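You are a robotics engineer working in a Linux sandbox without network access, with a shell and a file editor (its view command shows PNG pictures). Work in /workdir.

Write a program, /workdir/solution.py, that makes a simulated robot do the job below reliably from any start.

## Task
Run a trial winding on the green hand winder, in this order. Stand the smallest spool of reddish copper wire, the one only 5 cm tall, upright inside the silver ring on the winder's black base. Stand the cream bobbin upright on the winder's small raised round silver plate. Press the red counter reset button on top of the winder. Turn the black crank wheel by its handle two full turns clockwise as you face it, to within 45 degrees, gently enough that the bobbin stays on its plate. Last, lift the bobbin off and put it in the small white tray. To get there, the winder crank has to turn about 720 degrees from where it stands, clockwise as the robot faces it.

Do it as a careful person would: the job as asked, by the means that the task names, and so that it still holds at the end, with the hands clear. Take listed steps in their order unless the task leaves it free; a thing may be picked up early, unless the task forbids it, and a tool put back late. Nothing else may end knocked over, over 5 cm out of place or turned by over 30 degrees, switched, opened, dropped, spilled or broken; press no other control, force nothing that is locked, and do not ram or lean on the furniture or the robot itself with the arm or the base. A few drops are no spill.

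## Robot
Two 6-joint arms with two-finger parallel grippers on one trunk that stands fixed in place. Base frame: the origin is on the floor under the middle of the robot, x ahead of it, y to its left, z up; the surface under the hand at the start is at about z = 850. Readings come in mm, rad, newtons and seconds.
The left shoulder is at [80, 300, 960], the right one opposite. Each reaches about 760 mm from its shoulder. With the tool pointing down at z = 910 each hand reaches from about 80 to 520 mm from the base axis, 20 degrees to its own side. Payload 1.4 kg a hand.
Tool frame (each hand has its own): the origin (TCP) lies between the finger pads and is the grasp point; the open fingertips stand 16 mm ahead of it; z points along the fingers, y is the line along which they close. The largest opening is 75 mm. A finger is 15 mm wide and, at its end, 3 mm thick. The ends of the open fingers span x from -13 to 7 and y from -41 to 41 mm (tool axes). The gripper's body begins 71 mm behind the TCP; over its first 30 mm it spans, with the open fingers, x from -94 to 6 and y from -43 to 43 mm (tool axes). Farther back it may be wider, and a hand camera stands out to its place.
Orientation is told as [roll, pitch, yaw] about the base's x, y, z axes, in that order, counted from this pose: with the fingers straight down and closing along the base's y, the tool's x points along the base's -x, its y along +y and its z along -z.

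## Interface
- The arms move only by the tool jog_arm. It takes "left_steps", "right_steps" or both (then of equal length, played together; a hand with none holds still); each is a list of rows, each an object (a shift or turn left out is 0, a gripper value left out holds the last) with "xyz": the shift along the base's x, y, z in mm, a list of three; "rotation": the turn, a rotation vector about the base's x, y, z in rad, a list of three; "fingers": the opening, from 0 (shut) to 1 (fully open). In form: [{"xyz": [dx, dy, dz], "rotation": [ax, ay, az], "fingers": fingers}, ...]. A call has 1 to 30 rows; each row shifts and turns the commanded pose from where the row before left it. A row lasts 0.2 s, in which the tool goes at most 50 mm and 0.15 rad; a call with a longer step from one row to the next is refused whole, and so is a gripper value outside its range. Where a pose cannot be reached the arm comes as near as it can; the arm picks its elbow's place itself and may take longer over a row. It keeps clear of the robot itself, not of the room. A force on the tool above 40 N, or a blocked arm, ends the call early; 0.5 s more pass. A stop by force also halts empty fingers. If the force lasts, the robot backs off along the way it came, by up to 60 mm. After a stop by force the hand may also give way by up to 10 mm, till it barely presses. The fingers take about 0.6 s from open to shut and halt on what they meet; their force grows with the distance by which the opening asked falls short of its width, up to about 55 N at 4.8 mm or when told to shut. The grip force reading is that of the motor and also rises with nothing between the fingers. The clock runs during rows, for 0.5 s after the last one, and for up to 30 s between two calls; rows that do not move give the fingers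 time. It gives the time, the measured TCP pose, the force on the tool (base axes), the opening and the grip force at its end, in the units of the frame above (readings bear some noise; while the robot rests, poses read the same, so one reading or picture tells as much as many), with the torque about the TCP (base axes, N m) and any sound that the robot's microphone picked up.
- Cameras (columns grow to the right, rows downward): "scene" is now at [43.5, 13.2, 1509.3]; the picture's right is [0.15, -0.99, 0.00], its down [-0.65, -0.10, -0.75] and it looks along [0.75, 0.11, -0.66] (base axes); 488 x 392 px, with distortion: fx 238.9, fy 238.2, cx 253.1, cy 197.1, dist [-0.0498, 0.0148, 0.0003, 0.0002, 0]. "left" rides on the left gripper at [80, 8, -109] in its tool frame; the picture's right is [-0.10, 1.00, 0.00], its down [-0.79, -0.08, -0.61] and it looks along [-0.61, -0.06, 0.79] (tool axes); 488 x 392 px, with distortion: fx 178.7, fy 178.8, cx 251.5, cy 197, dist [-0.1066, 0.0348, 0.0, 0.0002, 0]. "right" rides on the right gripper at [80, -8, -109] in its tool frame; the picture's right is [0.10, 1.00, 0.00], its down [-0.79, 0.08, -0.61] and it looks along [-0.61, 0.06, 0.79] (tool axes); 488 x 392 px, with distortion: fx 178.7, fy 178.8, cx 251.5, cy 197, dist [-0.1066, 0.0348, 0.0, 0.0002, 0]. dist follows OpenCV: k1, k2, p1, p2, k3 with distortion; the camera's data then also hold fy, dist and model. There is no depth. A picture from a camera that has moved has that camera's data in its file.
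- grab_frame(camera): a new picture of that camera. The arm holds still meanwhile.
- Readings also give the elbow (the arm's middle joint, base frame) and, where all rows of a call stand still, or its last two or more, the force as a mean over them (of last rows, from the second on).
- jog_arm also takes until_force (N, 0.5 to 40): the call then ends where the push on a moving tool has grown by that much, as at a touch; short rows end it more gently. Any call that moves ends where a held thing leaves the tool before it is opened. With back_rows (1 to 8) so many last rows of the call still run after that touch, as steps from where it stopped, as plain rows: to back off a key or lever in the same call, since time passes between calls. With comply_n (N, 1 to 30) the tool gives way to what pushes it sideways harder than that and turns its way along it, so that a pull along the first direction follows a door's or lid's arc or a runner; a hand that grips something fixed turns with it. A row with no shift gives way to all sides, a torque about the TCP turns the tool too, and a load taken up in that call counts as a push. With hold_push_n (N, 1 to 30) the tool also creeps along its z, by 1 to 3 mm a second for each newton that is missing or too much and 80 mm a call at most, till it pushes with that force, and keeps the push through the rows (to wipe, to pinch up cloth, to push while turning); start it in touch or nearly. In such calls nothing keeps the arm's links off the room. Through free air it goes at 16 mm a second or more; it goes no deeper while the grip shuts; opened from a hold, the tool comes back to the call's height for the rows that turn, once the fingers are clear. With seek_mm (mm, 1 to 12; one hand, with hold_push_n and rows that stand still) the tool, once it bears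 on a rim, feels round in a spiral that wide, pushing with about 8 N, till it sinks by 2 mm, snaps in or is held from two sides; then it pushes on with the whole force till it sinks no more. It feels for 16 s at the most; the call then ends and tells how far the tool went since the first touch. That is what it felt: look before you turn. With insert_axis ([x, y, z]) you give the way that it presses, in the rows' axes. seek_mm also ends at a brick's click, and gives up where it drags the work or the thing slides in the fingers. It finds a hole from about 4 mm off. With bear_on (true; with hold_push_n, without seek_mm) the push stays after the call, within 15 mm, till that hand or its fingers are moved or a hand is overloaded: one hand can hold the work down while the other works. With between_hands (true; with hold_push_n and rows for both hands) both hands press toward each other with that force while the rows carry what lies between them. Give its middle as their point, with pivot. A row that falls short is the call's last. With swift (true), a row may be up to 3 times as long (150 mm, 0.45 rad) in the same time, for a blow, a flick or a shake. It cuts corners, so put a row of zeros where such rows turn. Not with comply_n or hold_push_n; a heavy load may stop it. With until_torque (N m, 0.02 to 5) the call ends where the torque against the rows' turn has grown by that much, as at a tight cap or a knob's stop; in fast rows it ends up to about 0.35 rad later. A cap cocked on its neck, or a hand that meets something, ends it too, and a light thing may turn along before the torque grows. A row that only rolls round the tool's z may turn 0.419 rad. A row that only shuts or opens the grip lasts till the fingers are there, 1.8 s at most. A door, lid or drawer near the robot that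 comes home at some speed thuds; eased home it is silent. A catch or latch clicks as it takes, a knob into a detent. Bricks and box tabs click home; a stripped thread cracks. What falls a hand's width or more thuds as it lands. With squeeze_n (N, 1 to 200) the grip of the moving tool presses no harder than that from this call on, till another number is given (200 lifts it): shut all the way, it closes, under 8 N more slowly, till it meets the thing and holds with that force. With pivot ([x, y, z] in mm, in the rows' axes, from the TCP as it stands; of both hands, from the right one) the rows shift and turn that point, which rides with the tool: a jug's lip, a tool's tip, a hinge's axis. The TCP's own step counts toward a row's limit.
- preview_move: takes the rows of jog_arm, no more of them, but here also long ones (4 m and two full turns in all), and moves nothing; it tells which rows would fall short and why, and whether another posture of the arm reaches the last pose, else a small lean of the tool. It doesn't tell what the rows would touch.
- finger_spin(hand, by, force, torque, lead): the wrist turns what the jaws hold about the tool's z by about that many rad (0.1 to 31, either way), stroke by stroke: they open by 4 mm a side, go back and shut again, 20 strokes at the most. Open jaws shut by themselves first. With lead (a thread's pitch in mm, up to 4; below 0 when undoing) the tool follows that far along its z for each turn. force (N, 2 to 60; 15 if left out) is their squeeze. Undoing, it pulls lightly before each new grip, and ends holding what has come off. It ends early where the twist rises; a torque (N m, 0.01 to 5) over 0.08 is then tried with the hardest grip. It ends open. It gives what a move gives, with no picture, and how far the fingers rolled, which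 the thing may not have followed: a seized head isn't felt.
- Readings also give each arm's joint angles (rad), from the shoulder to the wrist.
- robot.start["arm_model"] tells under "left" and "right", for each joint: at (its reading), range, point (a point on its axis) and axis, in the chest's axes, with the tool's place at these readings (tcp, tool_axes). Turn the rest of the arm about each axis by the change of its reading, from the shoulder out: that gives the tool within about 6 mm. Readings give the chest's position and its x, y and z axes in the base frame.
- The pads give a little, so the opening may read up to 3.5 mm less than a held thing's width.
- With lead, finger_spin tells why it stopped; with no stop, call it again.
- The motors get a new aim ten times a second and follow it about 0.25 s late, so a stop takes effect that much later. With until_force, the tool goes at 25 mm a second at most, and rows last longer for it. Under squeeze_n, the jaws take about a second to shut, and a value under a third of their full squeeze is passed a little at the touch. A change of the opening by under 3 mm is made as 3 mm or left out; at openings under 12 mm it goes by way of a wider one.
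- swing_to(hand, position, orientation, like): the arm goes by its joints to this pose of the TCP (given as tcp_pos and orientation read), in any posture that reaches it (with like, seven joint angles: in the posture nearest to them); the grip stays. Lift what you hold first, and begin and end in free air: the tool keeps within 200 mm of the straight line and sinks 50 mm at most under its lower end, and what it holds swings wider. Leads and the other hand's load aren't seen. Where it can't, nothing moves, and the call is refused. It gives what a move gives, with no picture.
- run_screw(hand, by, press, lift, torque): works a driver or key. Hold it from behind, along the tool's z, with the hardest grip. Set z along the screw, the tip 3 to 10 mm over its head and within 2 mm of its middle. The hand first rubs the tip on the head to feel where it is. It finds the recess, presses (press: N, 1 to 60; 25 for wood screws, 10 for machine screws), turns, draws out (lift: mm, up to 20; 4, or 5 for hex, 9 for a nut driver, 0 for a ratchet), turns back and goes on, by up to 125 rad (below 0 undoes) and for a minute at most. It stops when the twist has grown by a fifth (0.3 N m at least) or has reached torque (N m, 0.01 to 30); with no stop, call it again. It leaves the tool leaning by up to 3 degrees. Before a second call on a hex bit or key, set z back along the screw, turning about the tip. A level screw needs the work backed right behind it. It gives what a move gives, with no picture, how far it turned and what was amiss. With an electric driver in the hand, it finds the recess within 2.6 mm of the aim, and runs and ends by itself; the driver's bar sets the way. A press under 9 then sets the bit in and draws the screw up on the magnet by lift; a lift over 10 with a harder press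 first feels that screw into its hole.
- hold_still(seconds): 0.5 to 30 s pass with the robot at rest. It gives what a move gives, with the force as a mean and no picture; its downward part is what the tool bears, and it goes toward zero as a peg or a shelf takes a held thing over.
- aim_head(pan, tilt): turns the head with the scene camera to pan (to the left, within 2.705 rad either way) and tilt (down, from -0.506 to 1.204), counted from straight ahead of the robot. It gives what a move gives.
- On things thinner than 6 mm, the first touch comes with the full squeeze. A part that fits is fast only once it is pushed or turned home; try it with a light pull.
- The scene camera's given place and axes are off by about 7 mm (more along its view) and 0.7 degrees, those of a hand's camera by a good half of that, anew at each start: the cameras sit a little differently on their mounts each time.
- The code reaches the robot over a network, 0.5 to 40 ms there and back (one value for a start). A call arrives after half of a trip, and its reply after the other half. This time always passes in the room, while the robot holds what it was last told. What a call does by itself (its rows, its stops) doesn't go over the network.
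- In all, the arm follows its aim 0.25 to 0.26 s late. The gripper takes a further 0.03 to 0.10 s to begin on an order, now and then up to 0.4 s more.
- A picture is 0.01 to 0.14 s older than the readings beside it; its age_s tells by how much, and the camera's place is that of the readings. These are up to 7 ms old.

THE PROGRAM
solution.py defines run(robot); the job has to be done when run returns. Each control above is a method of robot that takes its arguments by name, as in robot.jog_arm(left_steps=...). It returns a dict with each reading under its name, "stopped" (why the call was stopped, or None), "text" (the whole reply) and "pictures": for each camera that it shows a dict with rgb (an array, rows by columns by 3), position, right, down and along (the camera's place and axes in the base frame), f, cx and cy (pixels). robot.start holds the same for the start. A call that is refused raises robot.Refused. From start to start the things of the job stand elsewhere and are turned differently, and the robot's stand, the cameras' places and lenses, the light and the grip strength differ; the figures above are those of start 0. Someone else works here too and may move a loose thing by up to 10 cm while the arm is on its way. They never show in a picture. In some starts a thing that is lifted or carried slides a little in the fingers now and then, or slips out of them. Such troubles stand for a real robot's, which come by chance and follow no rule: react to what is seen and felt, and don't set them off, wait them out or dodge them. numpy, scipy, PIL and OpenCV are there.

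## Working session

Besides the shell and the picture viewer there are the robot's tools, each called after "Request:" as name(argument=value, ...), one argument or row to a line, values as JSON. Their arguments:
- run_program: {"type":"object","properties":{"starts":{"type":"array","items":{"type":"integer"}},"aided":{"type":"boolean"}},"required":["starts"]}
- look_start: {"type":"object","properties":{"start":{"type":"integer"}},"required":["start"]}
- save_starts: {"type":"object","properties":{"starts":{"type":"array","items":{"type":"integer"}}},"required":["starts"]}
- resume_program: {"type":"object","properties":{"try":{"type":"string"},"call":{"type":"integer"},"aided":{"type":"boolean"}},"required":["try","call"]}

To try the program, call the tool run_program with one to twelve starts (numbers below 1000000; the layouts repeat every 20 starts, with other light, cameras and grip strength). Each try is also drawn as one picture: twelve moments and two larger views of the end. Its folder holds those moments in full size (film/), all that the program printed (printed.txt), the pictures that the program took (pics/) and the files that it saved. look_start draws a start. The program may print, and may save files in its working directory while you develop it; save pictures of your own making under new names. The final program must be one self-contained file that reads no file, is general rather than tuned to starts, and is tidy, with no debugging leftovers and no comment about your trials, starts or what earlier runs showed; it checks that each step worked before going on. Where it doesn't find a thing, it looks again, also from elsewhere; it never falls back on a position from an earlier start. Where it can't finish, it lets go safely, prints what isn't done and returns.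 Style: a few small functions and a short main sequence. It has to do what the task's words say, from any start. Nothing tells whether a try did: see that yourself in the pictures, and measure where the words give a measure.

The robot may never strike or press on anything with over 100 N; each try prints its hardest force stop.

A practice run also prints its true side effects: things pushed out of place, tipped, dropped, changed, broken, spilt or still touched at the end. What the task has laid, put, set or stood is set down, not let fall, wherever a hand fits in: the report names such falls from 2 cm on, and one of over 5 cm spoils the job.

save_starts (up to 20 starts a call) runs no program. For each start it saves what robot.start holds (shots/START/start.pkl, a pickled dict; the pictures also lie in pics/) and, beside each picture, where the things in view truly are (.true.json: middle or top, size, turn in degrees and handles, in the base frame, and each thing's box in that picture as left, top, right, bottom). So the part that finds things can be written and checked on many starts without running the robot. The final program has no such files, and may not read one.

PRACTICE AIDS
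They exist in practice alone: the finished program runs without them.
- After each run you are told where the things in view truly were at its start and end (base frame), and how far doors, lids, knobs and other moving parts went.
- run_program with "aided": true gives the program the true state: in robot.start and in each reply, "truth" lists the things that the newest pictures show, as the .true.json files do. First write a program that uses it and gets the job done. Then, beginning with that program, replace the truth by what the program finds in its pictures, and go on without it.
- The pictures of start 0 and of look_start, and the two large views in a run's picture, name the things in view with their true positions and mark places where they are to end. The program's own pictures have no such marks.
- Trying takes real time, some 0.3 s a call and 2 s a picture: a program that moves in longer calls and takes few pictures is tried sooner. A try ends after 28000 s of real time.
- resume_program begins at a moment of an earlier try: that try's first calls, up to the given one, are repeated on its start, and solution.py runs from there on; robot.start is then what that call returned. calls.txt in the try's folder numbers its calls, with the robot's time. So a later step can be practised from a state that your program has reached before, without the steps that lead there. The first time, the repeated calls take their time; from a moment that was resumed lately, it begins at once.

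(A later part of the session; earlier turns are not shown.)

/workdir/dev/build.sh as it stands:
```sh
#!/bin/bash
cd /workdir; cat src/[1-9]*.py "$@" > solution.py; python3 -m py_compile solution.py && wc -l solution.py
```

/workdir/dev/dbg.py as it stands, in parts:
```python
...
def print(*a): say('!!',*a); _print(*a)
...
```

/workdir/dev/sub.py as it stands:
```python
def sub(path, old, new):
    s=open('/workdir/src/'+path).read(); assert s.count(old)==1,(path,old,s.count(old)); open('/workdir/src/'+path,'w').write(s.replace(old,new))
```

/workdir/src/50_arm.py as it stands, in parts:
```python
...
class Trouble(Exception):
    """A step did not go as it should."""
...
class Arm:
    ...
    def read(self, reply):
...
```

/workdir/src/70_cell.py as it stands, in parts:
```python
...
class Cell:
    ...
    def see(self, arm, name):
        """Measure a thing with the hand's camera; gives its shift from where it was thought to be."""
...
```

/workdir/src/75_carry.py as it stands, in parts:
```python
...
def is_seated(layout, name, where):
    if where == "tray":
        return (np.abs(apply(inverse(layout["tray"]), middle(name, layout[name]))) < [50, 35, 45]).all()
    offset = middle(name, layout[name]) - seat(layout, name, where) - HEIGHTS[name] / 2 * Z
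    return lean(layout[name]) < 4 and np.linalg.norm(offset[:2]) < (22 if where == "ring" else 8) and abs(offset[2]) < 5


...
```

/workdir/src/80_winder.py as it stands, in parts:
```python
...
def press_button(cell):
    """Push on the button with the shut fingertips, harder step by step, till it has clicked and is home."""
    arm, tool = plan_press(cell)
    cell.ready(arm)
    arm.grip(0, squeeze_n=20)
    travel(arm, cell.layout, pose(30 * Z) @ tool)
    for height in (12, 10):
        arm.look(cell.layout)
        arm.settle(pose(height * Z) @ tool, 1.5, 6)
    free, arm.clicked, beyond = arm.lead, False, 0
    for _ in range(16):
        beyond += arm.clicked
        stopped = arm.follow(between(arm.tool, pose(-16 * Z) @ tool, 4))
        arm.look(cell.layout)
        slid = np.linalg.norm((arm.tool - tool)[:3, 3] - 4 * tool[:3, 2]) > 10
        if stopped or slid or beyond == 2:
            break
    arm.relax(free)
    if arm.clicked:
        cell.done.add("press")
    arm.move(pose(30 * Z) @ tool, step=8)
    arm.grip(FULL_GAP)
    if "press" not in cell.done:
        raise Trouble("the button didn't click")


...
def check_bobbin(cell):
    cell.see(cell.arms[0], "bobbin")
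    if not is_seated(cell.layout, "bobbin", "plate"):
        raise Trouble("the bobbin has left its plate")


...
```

```bash
cd /workdir; cat > /tmp/e.py <<'EOF'
exec(open('/workdir/dev/sub.py').read())
sub('80_winder.py','''    cell.see(cell.arms[0], "bobbin")
    if not is_seated(cell.layout, "bobbin", "plate"):
        raise Trouble("the bobbin has left its plate")
''','''    """See from beside the wheel that the bobbin is still where it was stood."""
    stood = cell.layout["bobbin"]
    if np.linalg.norm(cell.see(cell.arms[0], "bobbin")) > 16:
        raise Trouble("the bobbin has left its plate")
    cell.layout["bobbin"] = stood
''')
sub('80_winder.py','beyond == 2','beyond == 3')
sub('80_winder.py','for _ in range(16):','for _ in range(17):')
EOF
python3 /tmp/e.py; dev/build.sh dev/dbg.py; grep "bobbin" runs/02[013]*/log.txt | grep -A0 " see bobbin" | awk '{print}' > /dev/null; python3 - <<'EOF'
import re,glob,numpy as np
r=[]
for f in sorted(glob.glob('/workdir/runs/019*/log.txt')+glob.glob('/workdir/runs/02[013]*/log.txt')):
    for m in re.finditer(r'   crank .*\n.*\n.*see bobbin ([\d.]+) (\d+) shift \[([^\]]*)\]',open(f).read()):
        r.append((float(m[1]),int(m[2]),np.linalg.norm(np.array(m[3].split(),float))))
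r=np.array(r); print(len(r),np.percentile(r,[0,5,50,95,100],axis=0).round(2))
r=[]
for f in sorted(glob.glob('/workdir/runs/019*/log.txt')+glob.glob('/workdir/runs/02[013]*/log.txt')):
    for m in re.finditer(r'check_spool.*?see spool ([\d.]+) (\d+) shift \[([^\]]*)\] lean ([\d.]+)',open(f).read(),re.S):
        r.append((float(m[1]),int(m[2]),np.linalg.norm(np.array(m[3].split(),float)),float(m[4])))
r=np.array(r); print(len(r),np.percentile(r,[0,5,50,95,100],axis=0).round(2))
EOF
```

```text
1520 solution.py
47 [[  0.39 110.     0.33]
 [  0.45 120.6    0.6 ]
 [  0.53 177.     2.36]
 [  0.67 202.     5.58]
 [  0.71 202.     7.67]]
22 [[  0.45 117.     0.17   0.3 ]
 [  0.46 122.4    0.66   0.4 ]
 [  0.52 141.     1.59   0.7 ]
 [  0.58 147.     4.     0.9 ]
 [  0.59 147.     4.48   1.2 ]]
```

Request:
run_program(
  starts=[28,29,30,31,32,33,34,35,36,37,38,39],
  aided=true,
)

```text
start 28: the program ran to its end; ended at 453 s after 264 calls; force stops 0; side effects: none; picture: runs/024_start28/film.png
truly, at the start (base frame, mm): copper wire spool middle [591.0, -224.0, 875.0], turned 49.0 degrees; spool stand top [740.0, -185.0, 862.0], turned -90.0 degrees; coil bobbin middle [556.0, 46.0, 872.0], turned 24.0 degrees; winder plate top [730.0, -20.0, 912.0], turned -90.0 degrees; winder crank middle [622.0, 144.0, 945.0], turned to 0.0 degrees (shut 0.0, open 360.0); counting tray middle [426.0, -196.0, 867.0], turned -113.0 degrees; winding card middle [510.0, 460.0, 850.0], its own corners [[400.0, 526.0, 850.0], [410.0, 379.0, 850.0], [620.0, 394.0, 850.0], [610.0, 541.0, 850.0]], 100% lying open
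truly, at the end (base frame, mm): copper wire spool middle [743.0, -184.0, 887.0], turned 26.0 degrees; spool stand top [740.0, -185.0, 862.0], turned -90.0 degrees; coil bobbin middle [429.0, -196.0, 877.0], turned -63.0 degrees; winder plate top [730.0, -20.0, 912.0], turned -116.0 degrees; winder crank middle [622.0, 144.0, 945.0], turned to 716.8 degrees (shut 0.0, open 360.0); counting tray middle [426.0, -196.0, 867.0], turned -113.0 degrees; winding card middle [510.0, 460.0, 850.0], its own corners [[400.0, 526.0, 850.0], [410.0, 379.0, 850.0], [620.0, 394.0, 850.0], [610.0, 541.0, 850.0]], 100% lying open; damp stator middle [550.0, -681.0, 886.0], turned -90.0 degrees; stator middle [550.0, -831.0, 886.0], turned -90.0 degrees; bobbins drawer middle [549.0, -700.0, 708.0], slid to 0.0 (shut 0.0, open 390.0)
truly, parts that move: winder crank turns from 0 (shut) to 360 (open) degrees: 0 at the start, 0 to 717.1 on the way, 716.8 at the end; bobbins drawer slides from 0 (shut) to 390 (open) mm: 0 at the start, 0 to 0 on the way, 0 at the end; winding spindle turns from 0 (shut) to 360 (open) degrees: 0 at the start, 0 to 5737.1 on the way, 5734.4 at the end; counter reset button slides from 0 (shut) to 4 (open) mm: -0 at the start, -0 to 3.5 on the way, -0 at the end

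start 29: the program ran to its end; ended at 499 s after 280 calls; force stops 0; side effects: none; picture: runs/024_start29/film.png
truly, at the start (base frame, mm): copper wire spool middle [451.0, -171.0, 875.0], turned 79.0 degrees; spool stand top [740.0, -185.0, 862.0], turned -90.0 degrees; coil bobbin middle [451.0, -88.0, 872.0], turned 148.0 degrees; winder plate top [730.0, -20.0, 912.0], turned -90.0 degrees; winder crank middle [622.0, 144.0, 945.0], turned to 0.0 degrees (shut 0.0, open 360.0); counting tray middle [446.0, 55.0, 867.0], turned 101.0 degrees; winding card middle [510.0, 460.0, 850.0], its own corners [[400.0, 526.0, 850.0], [410.0, 379.0, 850.0], [620.0, 394.0, 850.0], [610.0, 541.0, 850.0]], 100% lying open; damp stator middle [550.0, -663.0, 886.0], turned -90.0 degrees; winding spindle middle [730.0, -20.0, 908.0], turned to 0.0 degrees (shut 0.0, open 360.0)
truly, at the end (base frame, mm): copper wire spool middle [743.0, -184.0, 887.0], turned 46.0 degrees; spool stand top [740.0, -185.0, 862.0], turned -90.0 degrees; coil bobbin middle [456.0, 58.0, 877.0], turned 76.0 degrees; winder plate top [730.0, -20.0, 912.0], turned -146.0 degrees; winder crank middle [622.0, 144.0, 946.0], turned to 713.0 degrees (shut 0.0, open 360.0); counting tray middle [446.0, 55.0, 867.0], turned 101.0 degrees; winding card middle [510.0, 460.0, 850.0], its own corners [[400.0, 526.0, 850.0], [410.0, 379.0, 850.0], [620.0, 394.0, 850.0], [610.0, 541.0, 850.0]], 100% lying open; damp stator middle [550.0, -663.0, 886.0], turned -90.0 degrees; stator middle [550.0, -813.0, 886.0], turned -90.0 degrees; bobbins drawer middle [549.0, -700.0, 708.0], slid to 0.0 (shut 0.0, open 390.0)
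truly, parts that move: winder crank turns from 0 (shut) to 360 (open) degrees: 0 at the start, 0 to 713 on the way, 713 at the end; winding spindle turns from 0 (shut) to 360 (open) degrees: 0 at the start, 0 to 5703.6 on the way, 5703.6 at the end; bobbins drawer slides from 0 (shut) to 390 (open) mm: 0 at the start, 0 to 0 on the way, 0 at the end; counter reset button slides from 0 (shut) to 4 (open) mm: -0 at the start, -0 to 3.5 on the way, -0 at the end
Trouble: the bobbin is not where it was

start 30: the program ran to its end; ended at 438 s after 249 calls; force stops 0; side effects: none; picture: runs/024_start30/film.png
truly, at the start (base frame, mm): copper wire spool middle [517.0, -327.0, 875.0], turned -120.0 degrees; spool stand top [690.0, -135.0, 862.0], turned -90.0 degrees; coil bobbin middle [496.0, -11.0, 872.0], turned -92.0 degrees; winder plate top [680.0, 30.0, 912.0], turned -90.0 degrees; counter reset button middle [650.0, 145.0, 1047.0], slid to -0.0 (shut 0.0, open 4.0); winder crank middle [572.0, 194.0, 945.0], turned to 0.0 degrees (shut 0.0, open 360.0); counting tray middle [429.0, -157.0, 867.0], turned -85.0 degrees; winding card middle [460.0, 510.0, 850.0], its own corners [[350.0, 576.0, 850.0], [360.0, 429.0, 850.0], [570.0, 444.0, 850.0], [560.0, 591.0, 850.0]], 100% lying open; bobbins drawer middle [499.0, -650.0, 708.0], slid to 0.0 (shut 0.0, open 390.0); damp stator middle [500.0, -799.0, 886.0], turned -90.0 degrees; wedges drawer middle [499.0, -650.0, 573.0], slid to 0.0 (shut 0.0, open 390.0); winding spindle middle [680.0, 30.0, 908.0], turned to 0.0 degrees (shut 0.0, open 360.0)
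truly, at the end (base frame, mm): copper wire spool middle [693.0, -133.0, 887.0], turned -102.0 degrees; spool stand top [690.0, -135.0, 862.0], turned -90.0 degrees; coil bobbin middle [436.0, -161.0, 877.0], turned -155.0 degrees; winder plate top [680.0, 30.0, 912.0], turned -117.0 degrees; counter reset button middle [650.0, 145.0, 1047.0], slid to -0.0 (shut 0.0, open 4.0); winder crank middle [572.0, 194.0, 945.0], turned to 716.6 degrees (shut 0.0, open 360.0); counting tray middle [429.0, -157.0, 867.0], turned -85.0 degrees; winding card middle [460.0, 510.0, 850.0], its own corners [[350.0, 576.0, 850.0], [360.0, 429.0, 850.0], [570.0, 444.0, 850.0], [560.0, 591.0, 850.0]], 100% lying open; damp stator middle [500.0, -799.0, 886.0], turned -90.0 degrees; bobbins drawer middle [499.0, -650.0, 708.0], slid to 0.0 (shut 0.0, open 390.0)
truly, parts that move: counter reset button slides from 0 (shut) to 4 (open) mm: -0 at the start, -0 to 3.5 on the way, -0 at the end; winder crank turns from 0 (shut) to 360 (open) degrees: 0 at the start, 0 to 716.6 on the way, 716.6 at the end; bobbins drawer slides from 0 (shut) to 390 (open) mm: 0 at the start, 0 to 0 on the way, 0 at the end; wedges drawer slides from 0 (shut) to 390 (open) mm: 0 at the start, 0 to 0 on the way, 0 at the end; winding spindle turns from 0 (shut) to 360 (open) degrees: 0 at the start, 0 to 5732.8 on the way, 5732.8 at the end

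start 31: the program ran to its end; ended at 443 s after 256 calls; force stops 0; side effects: none; picture: runs/024_start31/film.png
truly, at the start (base frame, mm): copper wire spool middle [522.0, -92.0, 875.0], turned 148.0 degrees; spool stand top [690.0, -185.0, 862.0], turned -90.0 degrees; coil bobbin middle [493.0, 59.0, 872.0], turned 128.0 degrees; winder plate top [680.0, -20.0, 912.0], turned -90.0 degrees; counter reset button middle [650.0, 95.0, 1047.0], slid to -0.0 (shut 0.0, open 4.0); winder crank middle [572.0, 144.0, 945.0], turned to 0.0 degrees (shut 0.0, open 360.0); counting tray middle [374.0, -113.0, 867.0], turned 44.0 degrees; winding card middle [460.0, 460.0, 850.0], its own corners [[350.0, 526.0, 850.0], [360.0, 379.0, 850.0], [570.0, 394.0, 850.0], [560.0, 541.0, 850.0]], 100% lying open; damp stator middle [500.0, -606.0, 886.0], turned -90.0 degrees; winding spindle middle [680.0, -20.0, 908.0], turned to 0.0 degrees (shut 0.0, open 360.0)
truly, at the end (base frame, mm): copper wire spool middle [692.0, -184.0, 887.0], turned 150.0 degrees; spool stand top [690.0, -185.0, 862.0], turned -90.0 degrees; coil bobbin middle [377.0, -114.0, 877.0], turned 80.0 degrees; winder plate top [680.0, -20.0, 912.0], turned -103.0 degrees; counter reset button middle [650.0, 95.0, 1047.0], slid to -0.0 (shut 0.0, open 4.0); winder crank middle [572.0, 144.0, 945.0], turned to 718.4 degrees (shut 0.0, open 360.0); counting tray middle [374.0, -113.0, 867.0], turned 44.0 degrees; winding card middle [460.0, 460.0, 850.0], its own corners [[350.0, 526.0, 850.0], [360.0, 379.0, 850.0], [570.0, 394.0, 850.0], [560.0, 541.0, 850.0]], 100% lying open; damp stator middle [500.0, -606.0, 886.0], turned -90.0 degrees; stator middle [500.0, -756.0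, 886.0], turned -90.0 degrees; bobbins drawer middle [499.0, -700.0, 708.0], slid to 0.0 (shut 0.0, open 390.0)
truly, parts that move: counter reset button slides from 0 (shut) to 4 (open) mm: -0 at the start, -0 to 3.5 on the way, -0 at the end; winder crank turns from 0 (shut) to 360 (open) degrees: 0 at the start, 0 to 718.4 on the way, 718.4 at the end; winding spindle turns from 0 (shut) to 360 (open) degrees: 0 at the start, -0.4 to 5747.2 on the way, 5747 at the end; bobbins drawer slides from 0 (shut) to 390 (open) mm: 0 at the start, 0 to 0 on the way, 0 at the end

start 32: the program ran to its end; ended at 443 s after 258 calls; force stops 0; side effects: none; picture: runs/024_start32/film.png
truly, at the start (base frame, mm): copper wire spool middle [549.0, -135.0, 875.0], turned 41.0 degrees; spool stand top [690.0, -185.0, 862.0], turned -90.0 degrees; coil bobbin middle [497.0, 33.0, 872.0], turned -79.0 degrees; winder plate top [680.0, -20.0, 912.0], turned -90.0 degrees; counter reset button middle [650.0, 95.0, 1047.0], slid to -0.0 (shut 0.0, open 4.0); winder crank middle [572.0, 144.0, 945.0], turned to 0.0 degrees (shut 0.0, open 360.0); counting tray middle [364.0, -26.0, 867.0], turned -20.0 degrees; winding card middle [460.0, 460.0, 850.0], its own corners [[350.0, 526.0, 850.0], [360.0, 379.0, 850.0], [570.0, 394.0, 850.0], [560.0, 541.0, 850.0]], 100% lying open; damp stator middle [500.0, -595.0, 886.0], turned -90.0 degrees; winding spindle middle [680.0, -20.0, 908.0], turned to 0.0 degrees (shut 0.0, open 360.0); bobbins drawer middle [499.0, -700.0, 708.0], slid to 0.0 (shut 0.0, open 390.0)
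truly, at the end (base frame, mm): copper wire spool middle [693.0, -186.0, 887.0], turned 33.0 degrees; spool stand top [690.0, -185.0, 862.0], turned -90.0 degrees; coil bobbin middle [374.0, -26.0, 877.0], turned -107.0 degrees; winder plate top [680.0, -20.0, 912.0], turned -115.0 degrees; counter reset button middle [650.0, 95.0, 1047.0], slid to -0.0 (shut 0.0, open 4.0); winder crank middle [572.0, 144.0, 945.0], turned to 716.9 degrees (shut 0.0, open 360.0); counting tray middle [364.0, -26.0, 867.0], turned -20.0 degrees; winding card middle [460.0, 460.0, 850.0], its own corners [[350.0, 526.0, 850.0], [360.0, 379.0, 850.0], [570.0, 394.0, 850.0], [560.0, 541.0, 850.0]], 100% lying open; damp stator middle [500.0, -595.0, 886.0], turned -90.0 degrees; stator middle [500.0, -745.0, 886.0], turned -90.0 degrees; bobbins drawer middle [499.0, -700.0, 708.0], slid to 0.0 (shut 0.0, open 390.0)
truly, parts that move: counter reset button slides from 0 (shut) to 4 (open) mm: -0 at the start, -0 to 3.5 on the way, -0 at the end; winder crank turns from 0 (shut) to 360 (open) degrees: 0 at the start, 0 to 716.9 on the way, 716.9 at the end; winding spindle turns from 0 (shut) to 360 (open) degrees: 0 at the start, 0 to 5735.2 on the way, 5735.2 at the end; bobbins drawer slides from 0 (shut) to 390 (open) mm: 0 at the start, 0 to 0 on the way, 0 at the end

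start 33: the program ran to its end; ended at 483 s after 265 calls; force stops 0; side effects: none; picture: runs/024_start33/film.png
truly, at the start (base frame, mm): copper wire spool middle [506.0, -305.0, 875.0], turned -116.0 degrees; spool stand top [690.0, -85.0, 862.0], turned -90.0 degrees; coil bobbin middle [469.0, 7.0, 872.0], turned 112.0 degrees; winder plate top [680.0, 80.0, 912.0], turned -90.0 degrees; counter reset button middle [650.0, 195.0, 1047.0], slid to -0.0 (shut 0.0, open 4.0); winder crank middle [572.0, 244.0, 945.0], turned to 0.0 degrees (shut 0.0, open 360.0); counting tray middle [441.0, -128.0, 867.0], turned 178.0 degrees; bobbins drawer middle [499.0, -600.0, 708.0], slid to 0.0 (shut 0.0, open 390.0); damp stator middle [500.0, -729.0, 886.0], turned -90.0 degrees; winding card middle [460.0, 560.0, 850.0], its own corners [[350.0, 626.0, 850.0], [360.0, 479.0, 850.0], [570.0, 494.0, 850.0], [560.0, 641.0, 850.0]], 100% lying open; winding spindle middle [680.0, 80.0, 908.0], turned to 0.0 degrees (shut 0.0, open 360.0); wedges drawer middle [499.0, -600.0, 573.0], slid to 0.0 (shut 0.0, open 390.0); stator middle [500.0, -879.0, 886.0], turned -90.0 degrees
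truly, at the end (base frame, mm): copper wire spool middle [688.0, -83.0, 887.0], turned -95.0 degrees; spool stand top [690.0, -85.0, 862.0], turned -90.0 degrees; coil bobbin middle [441.0, -126.0, 877.0], turned 86.0 degrees; winder plate top [680.0, 80.0, 912.0], turned -103.0 degrees; counter reset button middle [650.0, 195.0, 1047.0], slid to -0.0 (shut 0.0, open 4.0); winder crank middle [572.0, 244.0, 945.0], turned to 718.4 degrees (shut 0.0, open 360.0); counting tray middle [441.0, -128.0, 867.0], turned 178.0 degrees; winding card middle [460.0, 560.0, 850.0], its own corners [[350.0, 626.0, 850.0], [360.0, 479.0, 850.0], [570.0, 494.0, 850.0], [560.0, 641.0, 850.0]], 100% lying open; damp stator middle [500.0, -729.0, 886.0], turned -90.0 degrees; bobbins drawer middle [499.0, -600.0, 708.0], slid to 0.0 (shut 0.0, open 390.0); stator middle [500.0, -879.0, 886.0], turned -90.0 degrees
truly, parts that move: counter reset button slides from 0 (shut) to 4 (open) mm: -0 at the start, -0 to 3.5 on the way, -0 at the end; winder crank turns from 0 (shut) to 360 (open) degrees: 0 at the start, 0 to 718.4 on the way, 718.4 at the end; bobbins drawer slides from 0 (shut) to 390 (open) mm: 0 at the start, 0 to 0 on the way, 0 at the end; winding spindle turns from 0 (shut) to 360 (open) degrees: 0 at the start, 0 to 5747.5 on the way, 5747.5 at the end; wedges drawer slides from 0 (shut) to 390 (open) mm: 0 at the start, 0 to 0 on the way, 0 at the end

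start 34: the program ran to its end; ended at 474 s after 277 calls; force stops 0; side effects: none; picture: runs/024_start34/film.png
truly, at the start (base frame, mm): copper wire spool middle [552.0, -436.0, 875.0], turned 116.0 degrees; spool stand top [690.0, -235.0, 862.0], turned -90.0 degrees; coil bobbin middle [493.0, -22.0, 872.0], turned -91.0 degrees; winder plate top [680.0, -70.0, 912.0], turned -90.0 degrees; winder crank middle [572.0, 94.0, 945.0], turned to 0.0 degrees (shut 0.0, open 360.0); counting tray middle [389.0, -233.0, 867.0], turned 34.0 degrees; winding card middle [460.0, 410.0, 850.0], its own corners [[350.0, 476.0, 850.0], [360.0, 329.0, 850.0], [570.0, 344.0, 850.0], [560.0, 491.0, 850.0]], 100% lying open; bobbins drawer middle [499.0, -750.0, 708.0], slid to 0.0 (shut 0.0, open 390.0); damp stator middle [500.0, -832.0, 886.0], turned -90.0 degrees; wedges drawer middle [499.0, -750.0, 573.0], slid to 0.0 (shut 0.0, open 390.0)
truly, at the end (base frame, mm): copper wire spool middle [692.0, -233.0, 887.0], turned 145.0 degrees; spool stand top [690.0, -235.0, 862.0], turned -90.0 degrees; coil bobbin middle [396.0, -232.0, 877.0], turned 172.0 degrees; winder plate top [680.0, -70.0, 912.0], turned -109.0 degrees; winder crank middle [572.0, 94.0, 945.0], turned to 717.7 degrees (shut 0.0, open 360.0); counting tray middle [389.0, -233.0, 867.0], turned 33.0 degrees; winding card middle [460.0, 410.0, 850.0], its own corners [[350.0, 476.0, 850.0], [360.0, 329.0, 850.0], [570.0, 344.0, 850.0], [560.0, 491.0, 850.0]], 100% lying open; damp stator middle [500.0, -832.0, 886.0], turned -90.0 degrees; bobbins drawer middle [499.0, -750.0, 708.0], slid to 0.0 (shut 0.0, open 390.0)
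truly, parts that move: winder crank turns from 0 (shut) to 360 (open) degrees: 0 at the start, 0 to 717.7 on the way, 717.7 at the end; bobbins drawer slides from 0 (shut) to 390 (open) mm: 0 at the start, 0 to 0 on the way, 0 at the end; wedges drawer slides from 0 (shut) to 390 (open) mm: 0 at the start, 0 to 0 on the way, 0 at the end; winding spindle turns from 0 (shut) to 360 (open) degrees: 0 at the start, 0 to 5741.4 on the way, 5741.4 at the end; counter reset button slides from 0 (shut) to 4 (open) mm: -0 at the start, -0 to 3.5 on the way, -0 at the end
Trouble: the spool is not where it was

start 35: the program ran to its end; ended at 455 s after 262 calls; force stops 0; side effects: none; picture: runs/024_start35/film.png
truly, at the start (base frame, mm): copper wire spool middle [582.0, -393.0, 875.0], turned 100.0 degrees; spool stand top [740.0, -235.0, 862.0], turned -90.0 degrees; coil bobbin middle [519.0, -84.0, 872.0], turned -18.0 degrees; winder plate top [730.0, -70.0, 912.0], turned -90.0 degrees; winder crank middle [622.0, 94.0, 945.0], turned to 0.0 degrees (shut 0.0, open 360.0); counting tray middle [435.0, -312.0, 867.0], turned 9.0 degrees; winding card middle [510.0, 410.0, 850.0], its own corners [[400.0, 476.0, 850.0], [410.0, 329.0, 850.0], [620.0, 344.0, 850.0], [610.0, 491.0, 850.0]], 100% lying open; bobbins drawer middle [549.0, -750.0, 708.0], slid to 0.0 (shut 0.0, open 390.0); damp stator middle [550.0, -876.0, 886.0], turned -90.0 degrees; wedges drawer middle [549.0, -750.0, 573.0], slid to 0.0 (shut 0.0, open 390.0)
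truly, at the end (base frame, mm): copper wire spool middle [743.0, -236.0, 887.0], turned 110.0 degrees; spool stand top [740.0, -235.0, 862.0], turned -90.0 degrees; coil bobbin middle [436.0, -314.0, 877.0], turned -133.0 degrees; winder plate top [730.0, -70.0, 912.0], turned -129.0 degrees; winder crank middle [622.0, 94.0, 945.0], turned to 715.1 degrees (shut 0.0, open 360.0); counting tray middle [435.0, -312.0, 867.0], turned 9.0 degrees; winding card middle [510.0, 410.0, 850.0], its own corners [[400.0, 476.0, 850.0], [410.0, 329.0, 850.0], [620.0, 344.0, 850.0], [610.0, 491.0, 850.0]], 100% lying open
truly, parts that move: winder crank turns from 0 (shut) to 360 (open) degrees: 0 at the start, 0 to 715.1 on the way, 715.1 at the end; bobbins drawer slides from 0 (shut) to 390 (open) mm: 0 at the start, 0 to 0 on the way, 0 at the end; wedges drawer slides from 0 (shut) to 390 (open) mm: 0 at the start, 0 to 0 on the way, 0 at the end; winding spindle turns from 0 (shut) to 360 (open) degrees: 0 at the start, -0.3 to 5720.8 on the way, 5720.8 at the end; counter reset button slides from 0 (shut) to 4 (open) mm: -0 at the start, -0 to 3.5 on the way, -0 at the end

start 36: the program ran to its end; ended at 760 s after 395 calls; force stops 0; side effects: none; picture: runs/024_start36/film.png
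truly, at the start (base frame, mm): copper wire spool middle [539.0, 23.0, 875.0], turned -157.0 degrees; spool stand top [740.0, -135.0, 862.0], turned -90.0 degrees; coil bobbin middle [530.0, 108.0, 872.0], turned 98.0 degrees; winder plate top [730.0, 30.0, 912.0], turned -90.0 degrees; counter reset button middle [700.0, 145.0, 1047.0], slid to -0.0 (shut 0.0, open 4.0); winder crank middle [622.0, 194.0, 945.0], turned to 0.0 degrees (shut 0.0, open 360.0); counting tray middle [392.0, 111.0, 867.0], turned -90.0 degrees; winding card middle [510.0, 510.0, 850.0], its own corners [[400.0, 576.0, 850.0], [410.0, 429.0, 850.0], [620.0, 444.0, 850.0], [610.0, 591.0, 850.0]], 100% lying open; damp stator middle [550.0, -578.0, 886.0], turned -90.0 degrees; bobbins drawer middle [549.0, -650.0, 708.0], slid to 0.0 (shut 0.0, open 390.0); winding spindle middle [730.0, 30.0, 908.0], turned to 0.0 degrees (shut 0.0, open 360.0)
truly, at the end (base frame, mm): copper wire spool middle [742.0, -135.0, 887.0], turned -178.0 degrees; spool stand top [740.0, -135.0, 862.0], turned -90.0 degrees; coil bobbin middle [451.0, -99.0, 872.0], turned 25.0 degrees; winder plate top [730.0, 30.0, 912.0], turned -109.0 degrees; counter reset button middle [700.0, 145.0, 1047.0], slid to -0.0 (shut 0.0, open 4.0); winder crank middle [622.0, 194.0, 945.0], turned to 717.6 degrees (shut 0.0, open 360.0); counting tray middle [392.0, 111.0, 867.0], turned -90.0 degrees; winding card middle [510.0, 510.0, 850.0], its own corners [[400.0, 576.0, 850.0], [410.0, 429.0, 850.0], [620.0, 444.0, 850.0], [610.0, 591.0, 850.0]], 100% lying open; damp stator middle [550.0, -578.0, 886.0], turned -90.0 degrees; stator middle [550.0, -728.0, 886.0], turned -90.0 degrees; bobbins drawer middle [549.0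, -650.0, 708.0], slid to 0.0 (shut 0.0, open 390.0)
truly, parts that move: counter reset button slides from 0 (shut) to 4 (open) mm: -0 at the start, -0 to 3.5 on the way, -0 at the end; winder crank turns from 0 (shut) to 360 (open) degrees: 0 at the start, 0 to 717.6 on the way, 717.6 at the end; bobbins drawer slides from 0 (shut) to 390 (open) mm: 0 at the start, 0 to 0 on the way, 0 at the end; winding spindle turns from 0 (shut) to 360 (open) degrees: 0 at the start, 0 to 5740.9 on the way, 5740.9 at the end
Trouble: the tray is not where it was
Trouble: the tray is not where it was
Trouble: the tray is not where it was
Trouble: the tray is not where it was
Trouble: the tray is not where it was
Trouble: the tray is not where it was
Trouble: the tray is not where it was
Trouble: the tray is not where it was
Trouble: the tray is not where it was
Trouble: the tray is not where it was
Trouble: the tray is not where it was
Trouble: the tray is not where it was
Not done: put the bobbin in the tray

start 37: the program ran to its end; ended at 472 s after 260 calls; force stops 0; side effects: none; picture: runs/024_start37/film.png
truly, at the start (base frame, mm): copper wire spool middle [448.0, -180.0, 875.0], turned -105.0 degrees; spool stand top [690.0, -135.0, 862.0], turned -90.0 degrees; coil bobbin middle [434.0, 104.0, 872.0], turned -70.0 degrees; winder plate top [680.0, 30.0, 912.0], turned -90.0 degrees; winder crank middle [572.0, 194.0, 945.0], turned to 0.0 degrees (shut 0.0, open 360.0); counting tray middle [377.0, -42.0, 867.0], turned -141.0 degrees; winding card middle [460.0, 510.0, 850.0], its own corners [[350.0, 576.0, 850.0], [360.0, 429.0, 850.0], [570.0, 444.0, 850.0], [560.0, 591.0, 850.0]], 100% lying open; damp stator middle [500.0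, -606.0, 886.0], turned -90.0 degrees; winding spindle middle [680.0, 30.0, 908.0], turned to 0.0 degrees (shut 0.0, open 360.0); bobbins drawer middle [499.0, -650.0, 708.0], slid to 0.0 (shut 0.0, open 390.0)
truly, at the end (base frame, mm): copper wire spool middle [695.0, -134.0, 887.0], turned -100.0 degrees; spool stand top [690.0, -135.0, 862.0], turned -90.0 degrees; coil bobbin middle [385.0, -45.0, 877.0], turned -140.0 degrees; winder plate top [680.0, 30.0, 912.0], turned -116.0 degrees; winder crank middle [572.0, 194.0, 945.0], turned to 716.7 degrees (shut 0.0, open 360.0); counting tray middle [377.0, -42.0, 867.0], turned -141.0 degrees; winding card middle [460.0, 510.0, 850.0], its own corners [[350.0, 576.0, 850.0], [360.0, 429.0, 850.0], [570.0, 444.0, 850.0], [560.0, 591.0, 850.0]], 100% lying open; damp stator middle [500.0, -606.0, 886.0], turned -90.0 degrees; stator middle [500.0, -756.0, 886.0], turned -90.0 degrees; bobbins drawer middle [499.0, -650.0, 708.0], slid to 0.0 (shut 0.0, open 390.0)
truly, parts that move: winder crank turns from 0 (shut) to 360 (open) degrees: 0 at the start, 0 to 716.7 on the way, 716.7 at the end; winding spindle turns from 0 (shut) to 360 (open) degrees: 0 at the start, 0 to 5733.9 on the way, 5733.8 at the end; bobbins drawer slides from 0 (shut) to 390 (open) mm: 0 at the start, 0 to 0 on the way, 0 at the end; counter reset button slides from 0 (shut) to 4 (open) mm: -0 at the start, -0 to 3.5 on the way, -0 at the end

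start 38: the program ran to its end; ended at 486 s after 273 calls; force stops 0; side effects: none; picture: runs/024_start38/film.png
truly, at the start (base frame, mm): copper wire spool middle [508.0, -376.0, 875.0], turned 112.0 degrees; spool stand top [740.0, -185.0, 862.0], turned -90.0 degrees; coil bobbin middle [597.0, -102.0, 872.0], turned -136.0 degrees; winder plate top [730.0, -20.0, 912.0], turned -90.0 degrees; counter reset button middle [700.0, 95.0, 1047.0], slid to -0.0 (shut 0.0, open 4.0); winder crank middle [622.0, 144.0, 945.0], turned to 0.0 degrees (shut 0.0, open 360.0); counting tray middle [523.0, -231.0, 867.0], turned 21.0 degrees; winding card middle [510.0, 460.0, 850.0], its own corners [[400.0, 526.0, 850.0], [410.0, 379.0, 850.0], [620.0, 394.0, 850.0], [610.0, 541.0, 850.0]], 100% lying open; bobbins drawer middle [549.0, -700.0, 708.0], slid to 0.0 (shut 0.0, open 390.0); damp stator middle [550.0, -840.0, 886.0], turned -90.0 degrees; wedges drawer middle [549.0, -700.0, 573.0], slid to 0.0 (shut 0.0, open 390.0)
truly, at the end (base frame, mm): copper wire spool middle [737.0, -185.0, 887.0], turned 108.0 degrees; spool stand top [740.0, -185.0, 862.0], turned -90.0 degrees; coil bobbin middle [530.0, -242.0, 877.0], turned 103.0 degrees; winder plate top [730.0, -20.0, 912.0], turned -141.0 degrees; counter reset button middle [700.0, 95.0, 1047.0], slid to -0.0 (shut 0.0, open 4.0); winder crank middle [622.0, 144.0, 946.0], turned to 713.7 degrees (shut 0.0, open 360.0); counting tray middle [523.0, -231.0, 867.0], turned 21.0 degrees; winding card middle [510.0, 460.0, 850.0], its own corners [[400.0, 526.0, 850.0], [410.0, 379.0, 850.0], [620.0, 394.0, 850.0], [610.0, 541.0, 850.0]], 100% lying open; bobbins drawer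 middle [549.0, -700.0, 708.0], slid to 0.0 (shut 0.0, open 390.0)
truly, parts that move: counter reset button slides from 0 (shut) to 4 (open) mm: -0 at the start, -0 to 3.5 on the way, -0 at the end; winder crank turns from 0 (shut) to 360 (open) degrees: 0 at the start, 0 to 713.7 on the way, 713.7 at the end; bobbins drawer slides from 0 (shut) to 390 (open) mm: 0 at the start, 0 to 0 on the way, 0 at the end; wedges drawer slides from 0 (shut) to 390 (open) mm: 0 at the start, 0 to 0 on the way, 0 at the end; winding spindle turns from 0 (shut) to 360 (open) degrees: 0 at the start, 0 to 5709.3 on the way, 5709.3 at the end

start 39: the program ran to its end; ended at 476 s after 260 calls; force stops 0; side effects: none; picture: runs/024_start39/film.png
truly, at the start (base frame, mm): copper wire spool middle [550.0, -301.0, 875.0], turned 176.0 degrees; spool stand top [690.0, -135.0, 862.0], turned -90.0 degrees; coil bobbin middle [394.0, -36.0, 872.0], turned -97.0 degrees; winder plate top [680.0, 30.0, 912.0], turned -90.0 degrees; winder crank middle [572.0, 194.0, 945.0], turned to 0.0 degrees (shut 0.0, open 360.0); counting tray middle [394.0, -238.0, 867.0], turned 127.0 degrees; winding card middle [460.0, 510.0, 850.0], its own corners [[350.0, 576.0, 850.0], [360.0, 429.0, 850.0], [570.0, 444.0, 850.0], [560.0, 591.0, 850.0]], 100% lying open; bobbins drawer middle [499.0, -650.0, 708.0], slid to 0.0 (shut 0.0, open 390.0); damp stator middle [500.0, -762.0, 886.0], turned -90.0 degrees; wedges drawer middle [499.0, -650.0, 573.0], slid to 0.0 (shut 0.0, open 390.0); winding spindle middle [680.0, 30.0, 908.0], turned to 0.0 degrees (shut 0.0, open 360.0); stator middle [500.0, -912.0, 886.0], turned -90.0 degrees
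truly, at the end (base frame, mm): copper wire spool middle [695.0, -133.0, 887.0], turned -152.0 degrees; spool stand top [690.0, -135.0, 862.0], turned -90.0 degrees; coil bobbin middle [393.0, -240.0, 877.0], turned -157.0 degrees; winder plate top [680.0, 30.0, 912.0], turned -114.0 degrees; winder crank middle [572.0, 194.0, 945.0], turned to 717.0 degrees (shut 0.0, open 360.0); counting tray middle [394.0, -238.0, 867.0], turned 127.0 degrees; winding card middle [460.0, 510.0, 850.0], its own corners [[350.0, 576.0, 850.0], [360.0, 429.0, 850.0], [570.0, 444.0, 850.0], [560.0, 591.0, 850.0]], 100% lying open; damp stator middle [500.0, -762.0, 886.0], turned -90.0 degrees; bobbins drawer middle [499.0, -650.0, 708.0], slid to 0.0 (shut 0.0, open 390.0)
truly, parts that move: winder crank turns from 0 (shut) to 360 (open) degrees: 0 at the start, -0.2 to 717 on the way, 717 at the end; bobbins drawer slides from 0 (shut) to 390 (open) mm: 0 at the start, 0 to 0 on the way, 0 at the end; wedges drawer slides from 0 (shut) to 390 (open) mm: 0 at the start, 0 to 0 on the way, 0 at the end; winding spindle turns from 0 (shut) to 360 (open) degrees: 0 at the start, -1.3 to 5736 on the way, 5736 at the end; counter reset button slides from 0 (shut) to 4 (open) mm: -0 at the start, -0 to 3.5 on the way, -0 at the end
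```

```bash
cd /workdir; cat runs/024_start36/log.txt | tail -80; wc -l src/*
```

```text
[325 619s]    locate tray True [448.7 518.3 867.5] lean 0 err [ 64.4 393.9   0.5] tilt 0 (n325)
[325 619s] == deliver spool ring
[325 619s] == deliver bobbin tray
[325 619s] == set_down left tray
[327 621s] look left 0.00 tool [ 330.3  489.8 1018.9] [35.2 19.8 -0.2] corr [0.1 0.1 0. ] [-0. -0.  0.]
[327 621s]    load bobbin 0.45 372 gap 53.6 top in tool [ 0.6 -0.3 -3.7] lean 48.1 err [-6.2  1.2 -6.9] tilt 48 (n327)
[330 628s] look left 0.00 tool [453.7 520.  933. ] [29.4 61.3  0.1] corr [0. 0. 0.] [-0. -0. -0.]
[330 628s]    find tray 0.22 lean 0
[330 628s]    locate tray False
[330 628s]    see tray 0.18 510 shift None lean 0.3 err [ 62.8 394.    0.9] tilt 0 (n330)
[330 628s] !! Trouble: the tray is not where it was
[330 628s] == free_hands
[336 643s] head (-0.1, 0.85) True
[336 643s]    find tray 0.54 lean 0
[336 643s]    locate tray True [448.7 518.3 867.5] lean 0 err [ 64.4 393.9   0.5] tilt 0 (n336)
[336 643s] == deliver spool ring
[336 643s] == deliver bobbin tray
[336 643s] == set_down left tray
[338 644s] look left 0.00 tool [ 330.1  488.5 1019.1] [35.  19.8  0.3] corr [0.1 0.1 0.1] [ 0.1 -0.1 -0. ]
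[338 644s]    load bobbin 0.47 375 gap 53.6 top in tool [ 0.5 -0.3 -3.7] lean 47.8 err [-6.3  1.1 -6.8] tilt 48 (n338)
[341 652s] look left 0.00 tool [454.  521.7 932.1] [29.4 61.2 -0.2] corr [0. 0. 0.] [ 0. -0. -0.]
[341 652s]    find tray 0.22 lean 0
[341 652s]    locate tray False
[341 652s]    see tray 0.19 507 shift None lean 0.4 err [ 63.  395.1   0.9] tilt 0 (n341)
[341 652s] !! Trouble: the tray is not where it was
[341 652s] == free_hands
[347 666s] head (-0.1, 0.85) True
[347 666s]    find tray 0.53 lean 0
[347 666s]    locate tray True [448.7 518.3 867.5] lean 0 err [ 64.4 393.9   0.5] tilt 0 (n347)
[347 666s] == deliver spool ring
[347 666s] == deliver bobbin tray
[347 666s] == set_down left tray
[349 668s] look left 0.00 tool [ 330.6  490.9 1019.6] [35.  19.9 -0. ] corr [ 0.   0.1 -0. ] [-0.   0.   0.1]
[349 668s]    load bobbin 0.48 385 gap 53.6 top in tool [ 0.5 -0.2 -3.6] lean 47.6 err [-5.8  1.6 -7.3] tilt 48 (n349)
[352 676s] look left 0.00 tool [454.  520.1 932.2] [29.5 61.  -0.1] corr [-0.1  0.1  0. ] [-0. -0. -0.]
[352 676s]    find tray 0.22 lean 0
[352 676s]    locate tray False
[352 676s]    see tray 0.19 527 shift None lean 0.3 err [ 62.7 394.2   0.9] tilt 0 (n352)
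[352 676s] !! Trouble: the tray is not where it was
[352 676s] == free_hands
[358 690s] head (-0.1, 0.85) True
[358 690s]    find tray 0.53 lean 0
[358 690s]    locate tray True [448.7 518.3 867.5] lean 0 err [ 64.4 393.9   0.5] tilt 0 (n358)
[358 690s] == deliver spool ring
[358 690s] == deliver bobbin tray
[358 690s] == set_down left tray
[360 691s] look left 0.00 tool [ 330.3  489.3 1019.6] [35.1 19.9 -0. ] corr [0.1 0.2 0.1] [ 0.1 -0.1 -0. ]
[360 691s]    load bobbin 0.48 382 gap 53.6 top in tool [ 0.6 -0.2 -3.8] lean 47.7 err [-6.2  0.9 -6.2] tilt 48 (n360)
[363 699s] look left 0.00 tool [453.7 519.7 932.4] [29.4 61.2 -0. ] corr [-0.1  0.2  0.1] [-0.   0.   0.1]
[363 699s]    find tray 0.21 lean 0
[363 699s]    locate tray False
[363 699s]    see tray 0.19 535 shift None lean 0.5 err [ 62.6 394.3   1.5] tilt 0 (n363)
[363 699s] !! Trouble: the tray is not where it was
[363 699s] == free_hands
[369 714s] head (-0.1, 0.85) True
[369 714s]    find tray 0.53 lean 0
[369 714s]    locate tray True [448.7 518.3 867.5] lean 0 err [ 64.4 393.9   0.5] tilt 0 (n369)
[369 714s] == deliver spool ring
[369 714s] == deliver bobbin tray
[369 714s] == set_down left tray
[371 715s] look left 0.00 tool [ 330.3  490.4 1020.1] [35.  19.8 -0.1] corr [0.1 0.1 0.2] [ 0.1 -0.1 -0. ]
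[371 715s]    load bobbin 0.46 400 gap 53.6 top in tool [ 0.8 -0.1 -4.1] lean 45.2 err [-6.   1.2 -7. ] tilt 45 (n371)
[375 724s] look left 0.00 tool [453.1 519.1 931.1] [29.3 61.4 -0.3] corr [0.1 0.6 0.5] [0.  0.  0.1]
[375 724s]    find tray 0.20 lean 0
[375 724s]    locate tray False
[375 724s]    see tray 0.19 565 shift None lean 0.5 err [ 62.6 393.5   1.5] tilt 0 (n375)
[375 724s] !! Trouble: the tray is not where it was
[375 724s] == let_go
[375 724s] == set_down left bench
[377 727s] look left 0.00 tool [453.3 519.2 931.3] [29.3 61.4 -0.3] corr [0.2 0.1 0.2] [ 0. -0. -0.]
[377 727s]    load bobbin 0.08 240 gap 53.6 top in tool [ 0.8 -0.5 -4.8] lean 2.7 err [-4.7  2.3 -2.5] tilt 4 (n377)
[381 738s] look left 0.49 tool [435.  -76.9 928. ] [-44.6  57.3   0.5] corr [-0.6  7.  -0.8] [0.6 0.1 1.1]
[381 738s]    load bobbin 0.50 407 gap 53.6 top in tool [ 0.5 -0.6 -4.2] lean 7.3 err [-5.1 -1.  -2.5] tilt 8 (n381)
[384 741s] look left 0.57 tool [434.3 -85.3 905.1] [-45.7  56.9   0.3] corr [-0.5  0.5 -0.7] [ 0.1 -0.   0. ]
[384 741s]    load bobbin 0.50 410 gap 53.6 top in tool [ 0.3 -0.5 -3.7] lean 8.1 err [-5.5 -0.5 -2.5] tilt 8 (n384)
[386 742s] look left 0.56 tool [434.2 -85.5 904.7] [-45.6  56.9   0.3] corr [-0.1 -0.2 -0.4] [ 0.  -0.1  0. ]
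[386 742s]    load bobbin 0.52 410 gap 53.6 top in tool [ 0.3 -0.5 -3.6] lean 8.2 err [-5.7 -0.7 -2.9] tilt 8 (n386)
[393 750s] look left 0.53 tool [410.1 -62.1 951.4] [-46.2  58.6  -0.4] corr [ 0.9 -0.6  0.3] [-0.1  0.3 -0.2]
[393 750s]    see bobbin 0.61 267 shift [ 5.3 -5.6 -1.9] lean 0.8 err [-3.6 -0.2 -1.9] tilt 0 (n393)
[395 760s] !! Not done: put the bobbin in the tray
   50 src/10_head.py
  105 src/20_models.py
  198 src/30_view.py
  125 src/40_find.py
  255 src/50_arm.py
  139 src/60_plan.py
  173 src/70_cell.py
  131 src/75_carry.py
  164 src/80_winder.py
   79 src/90_main.py
 1419 total
```

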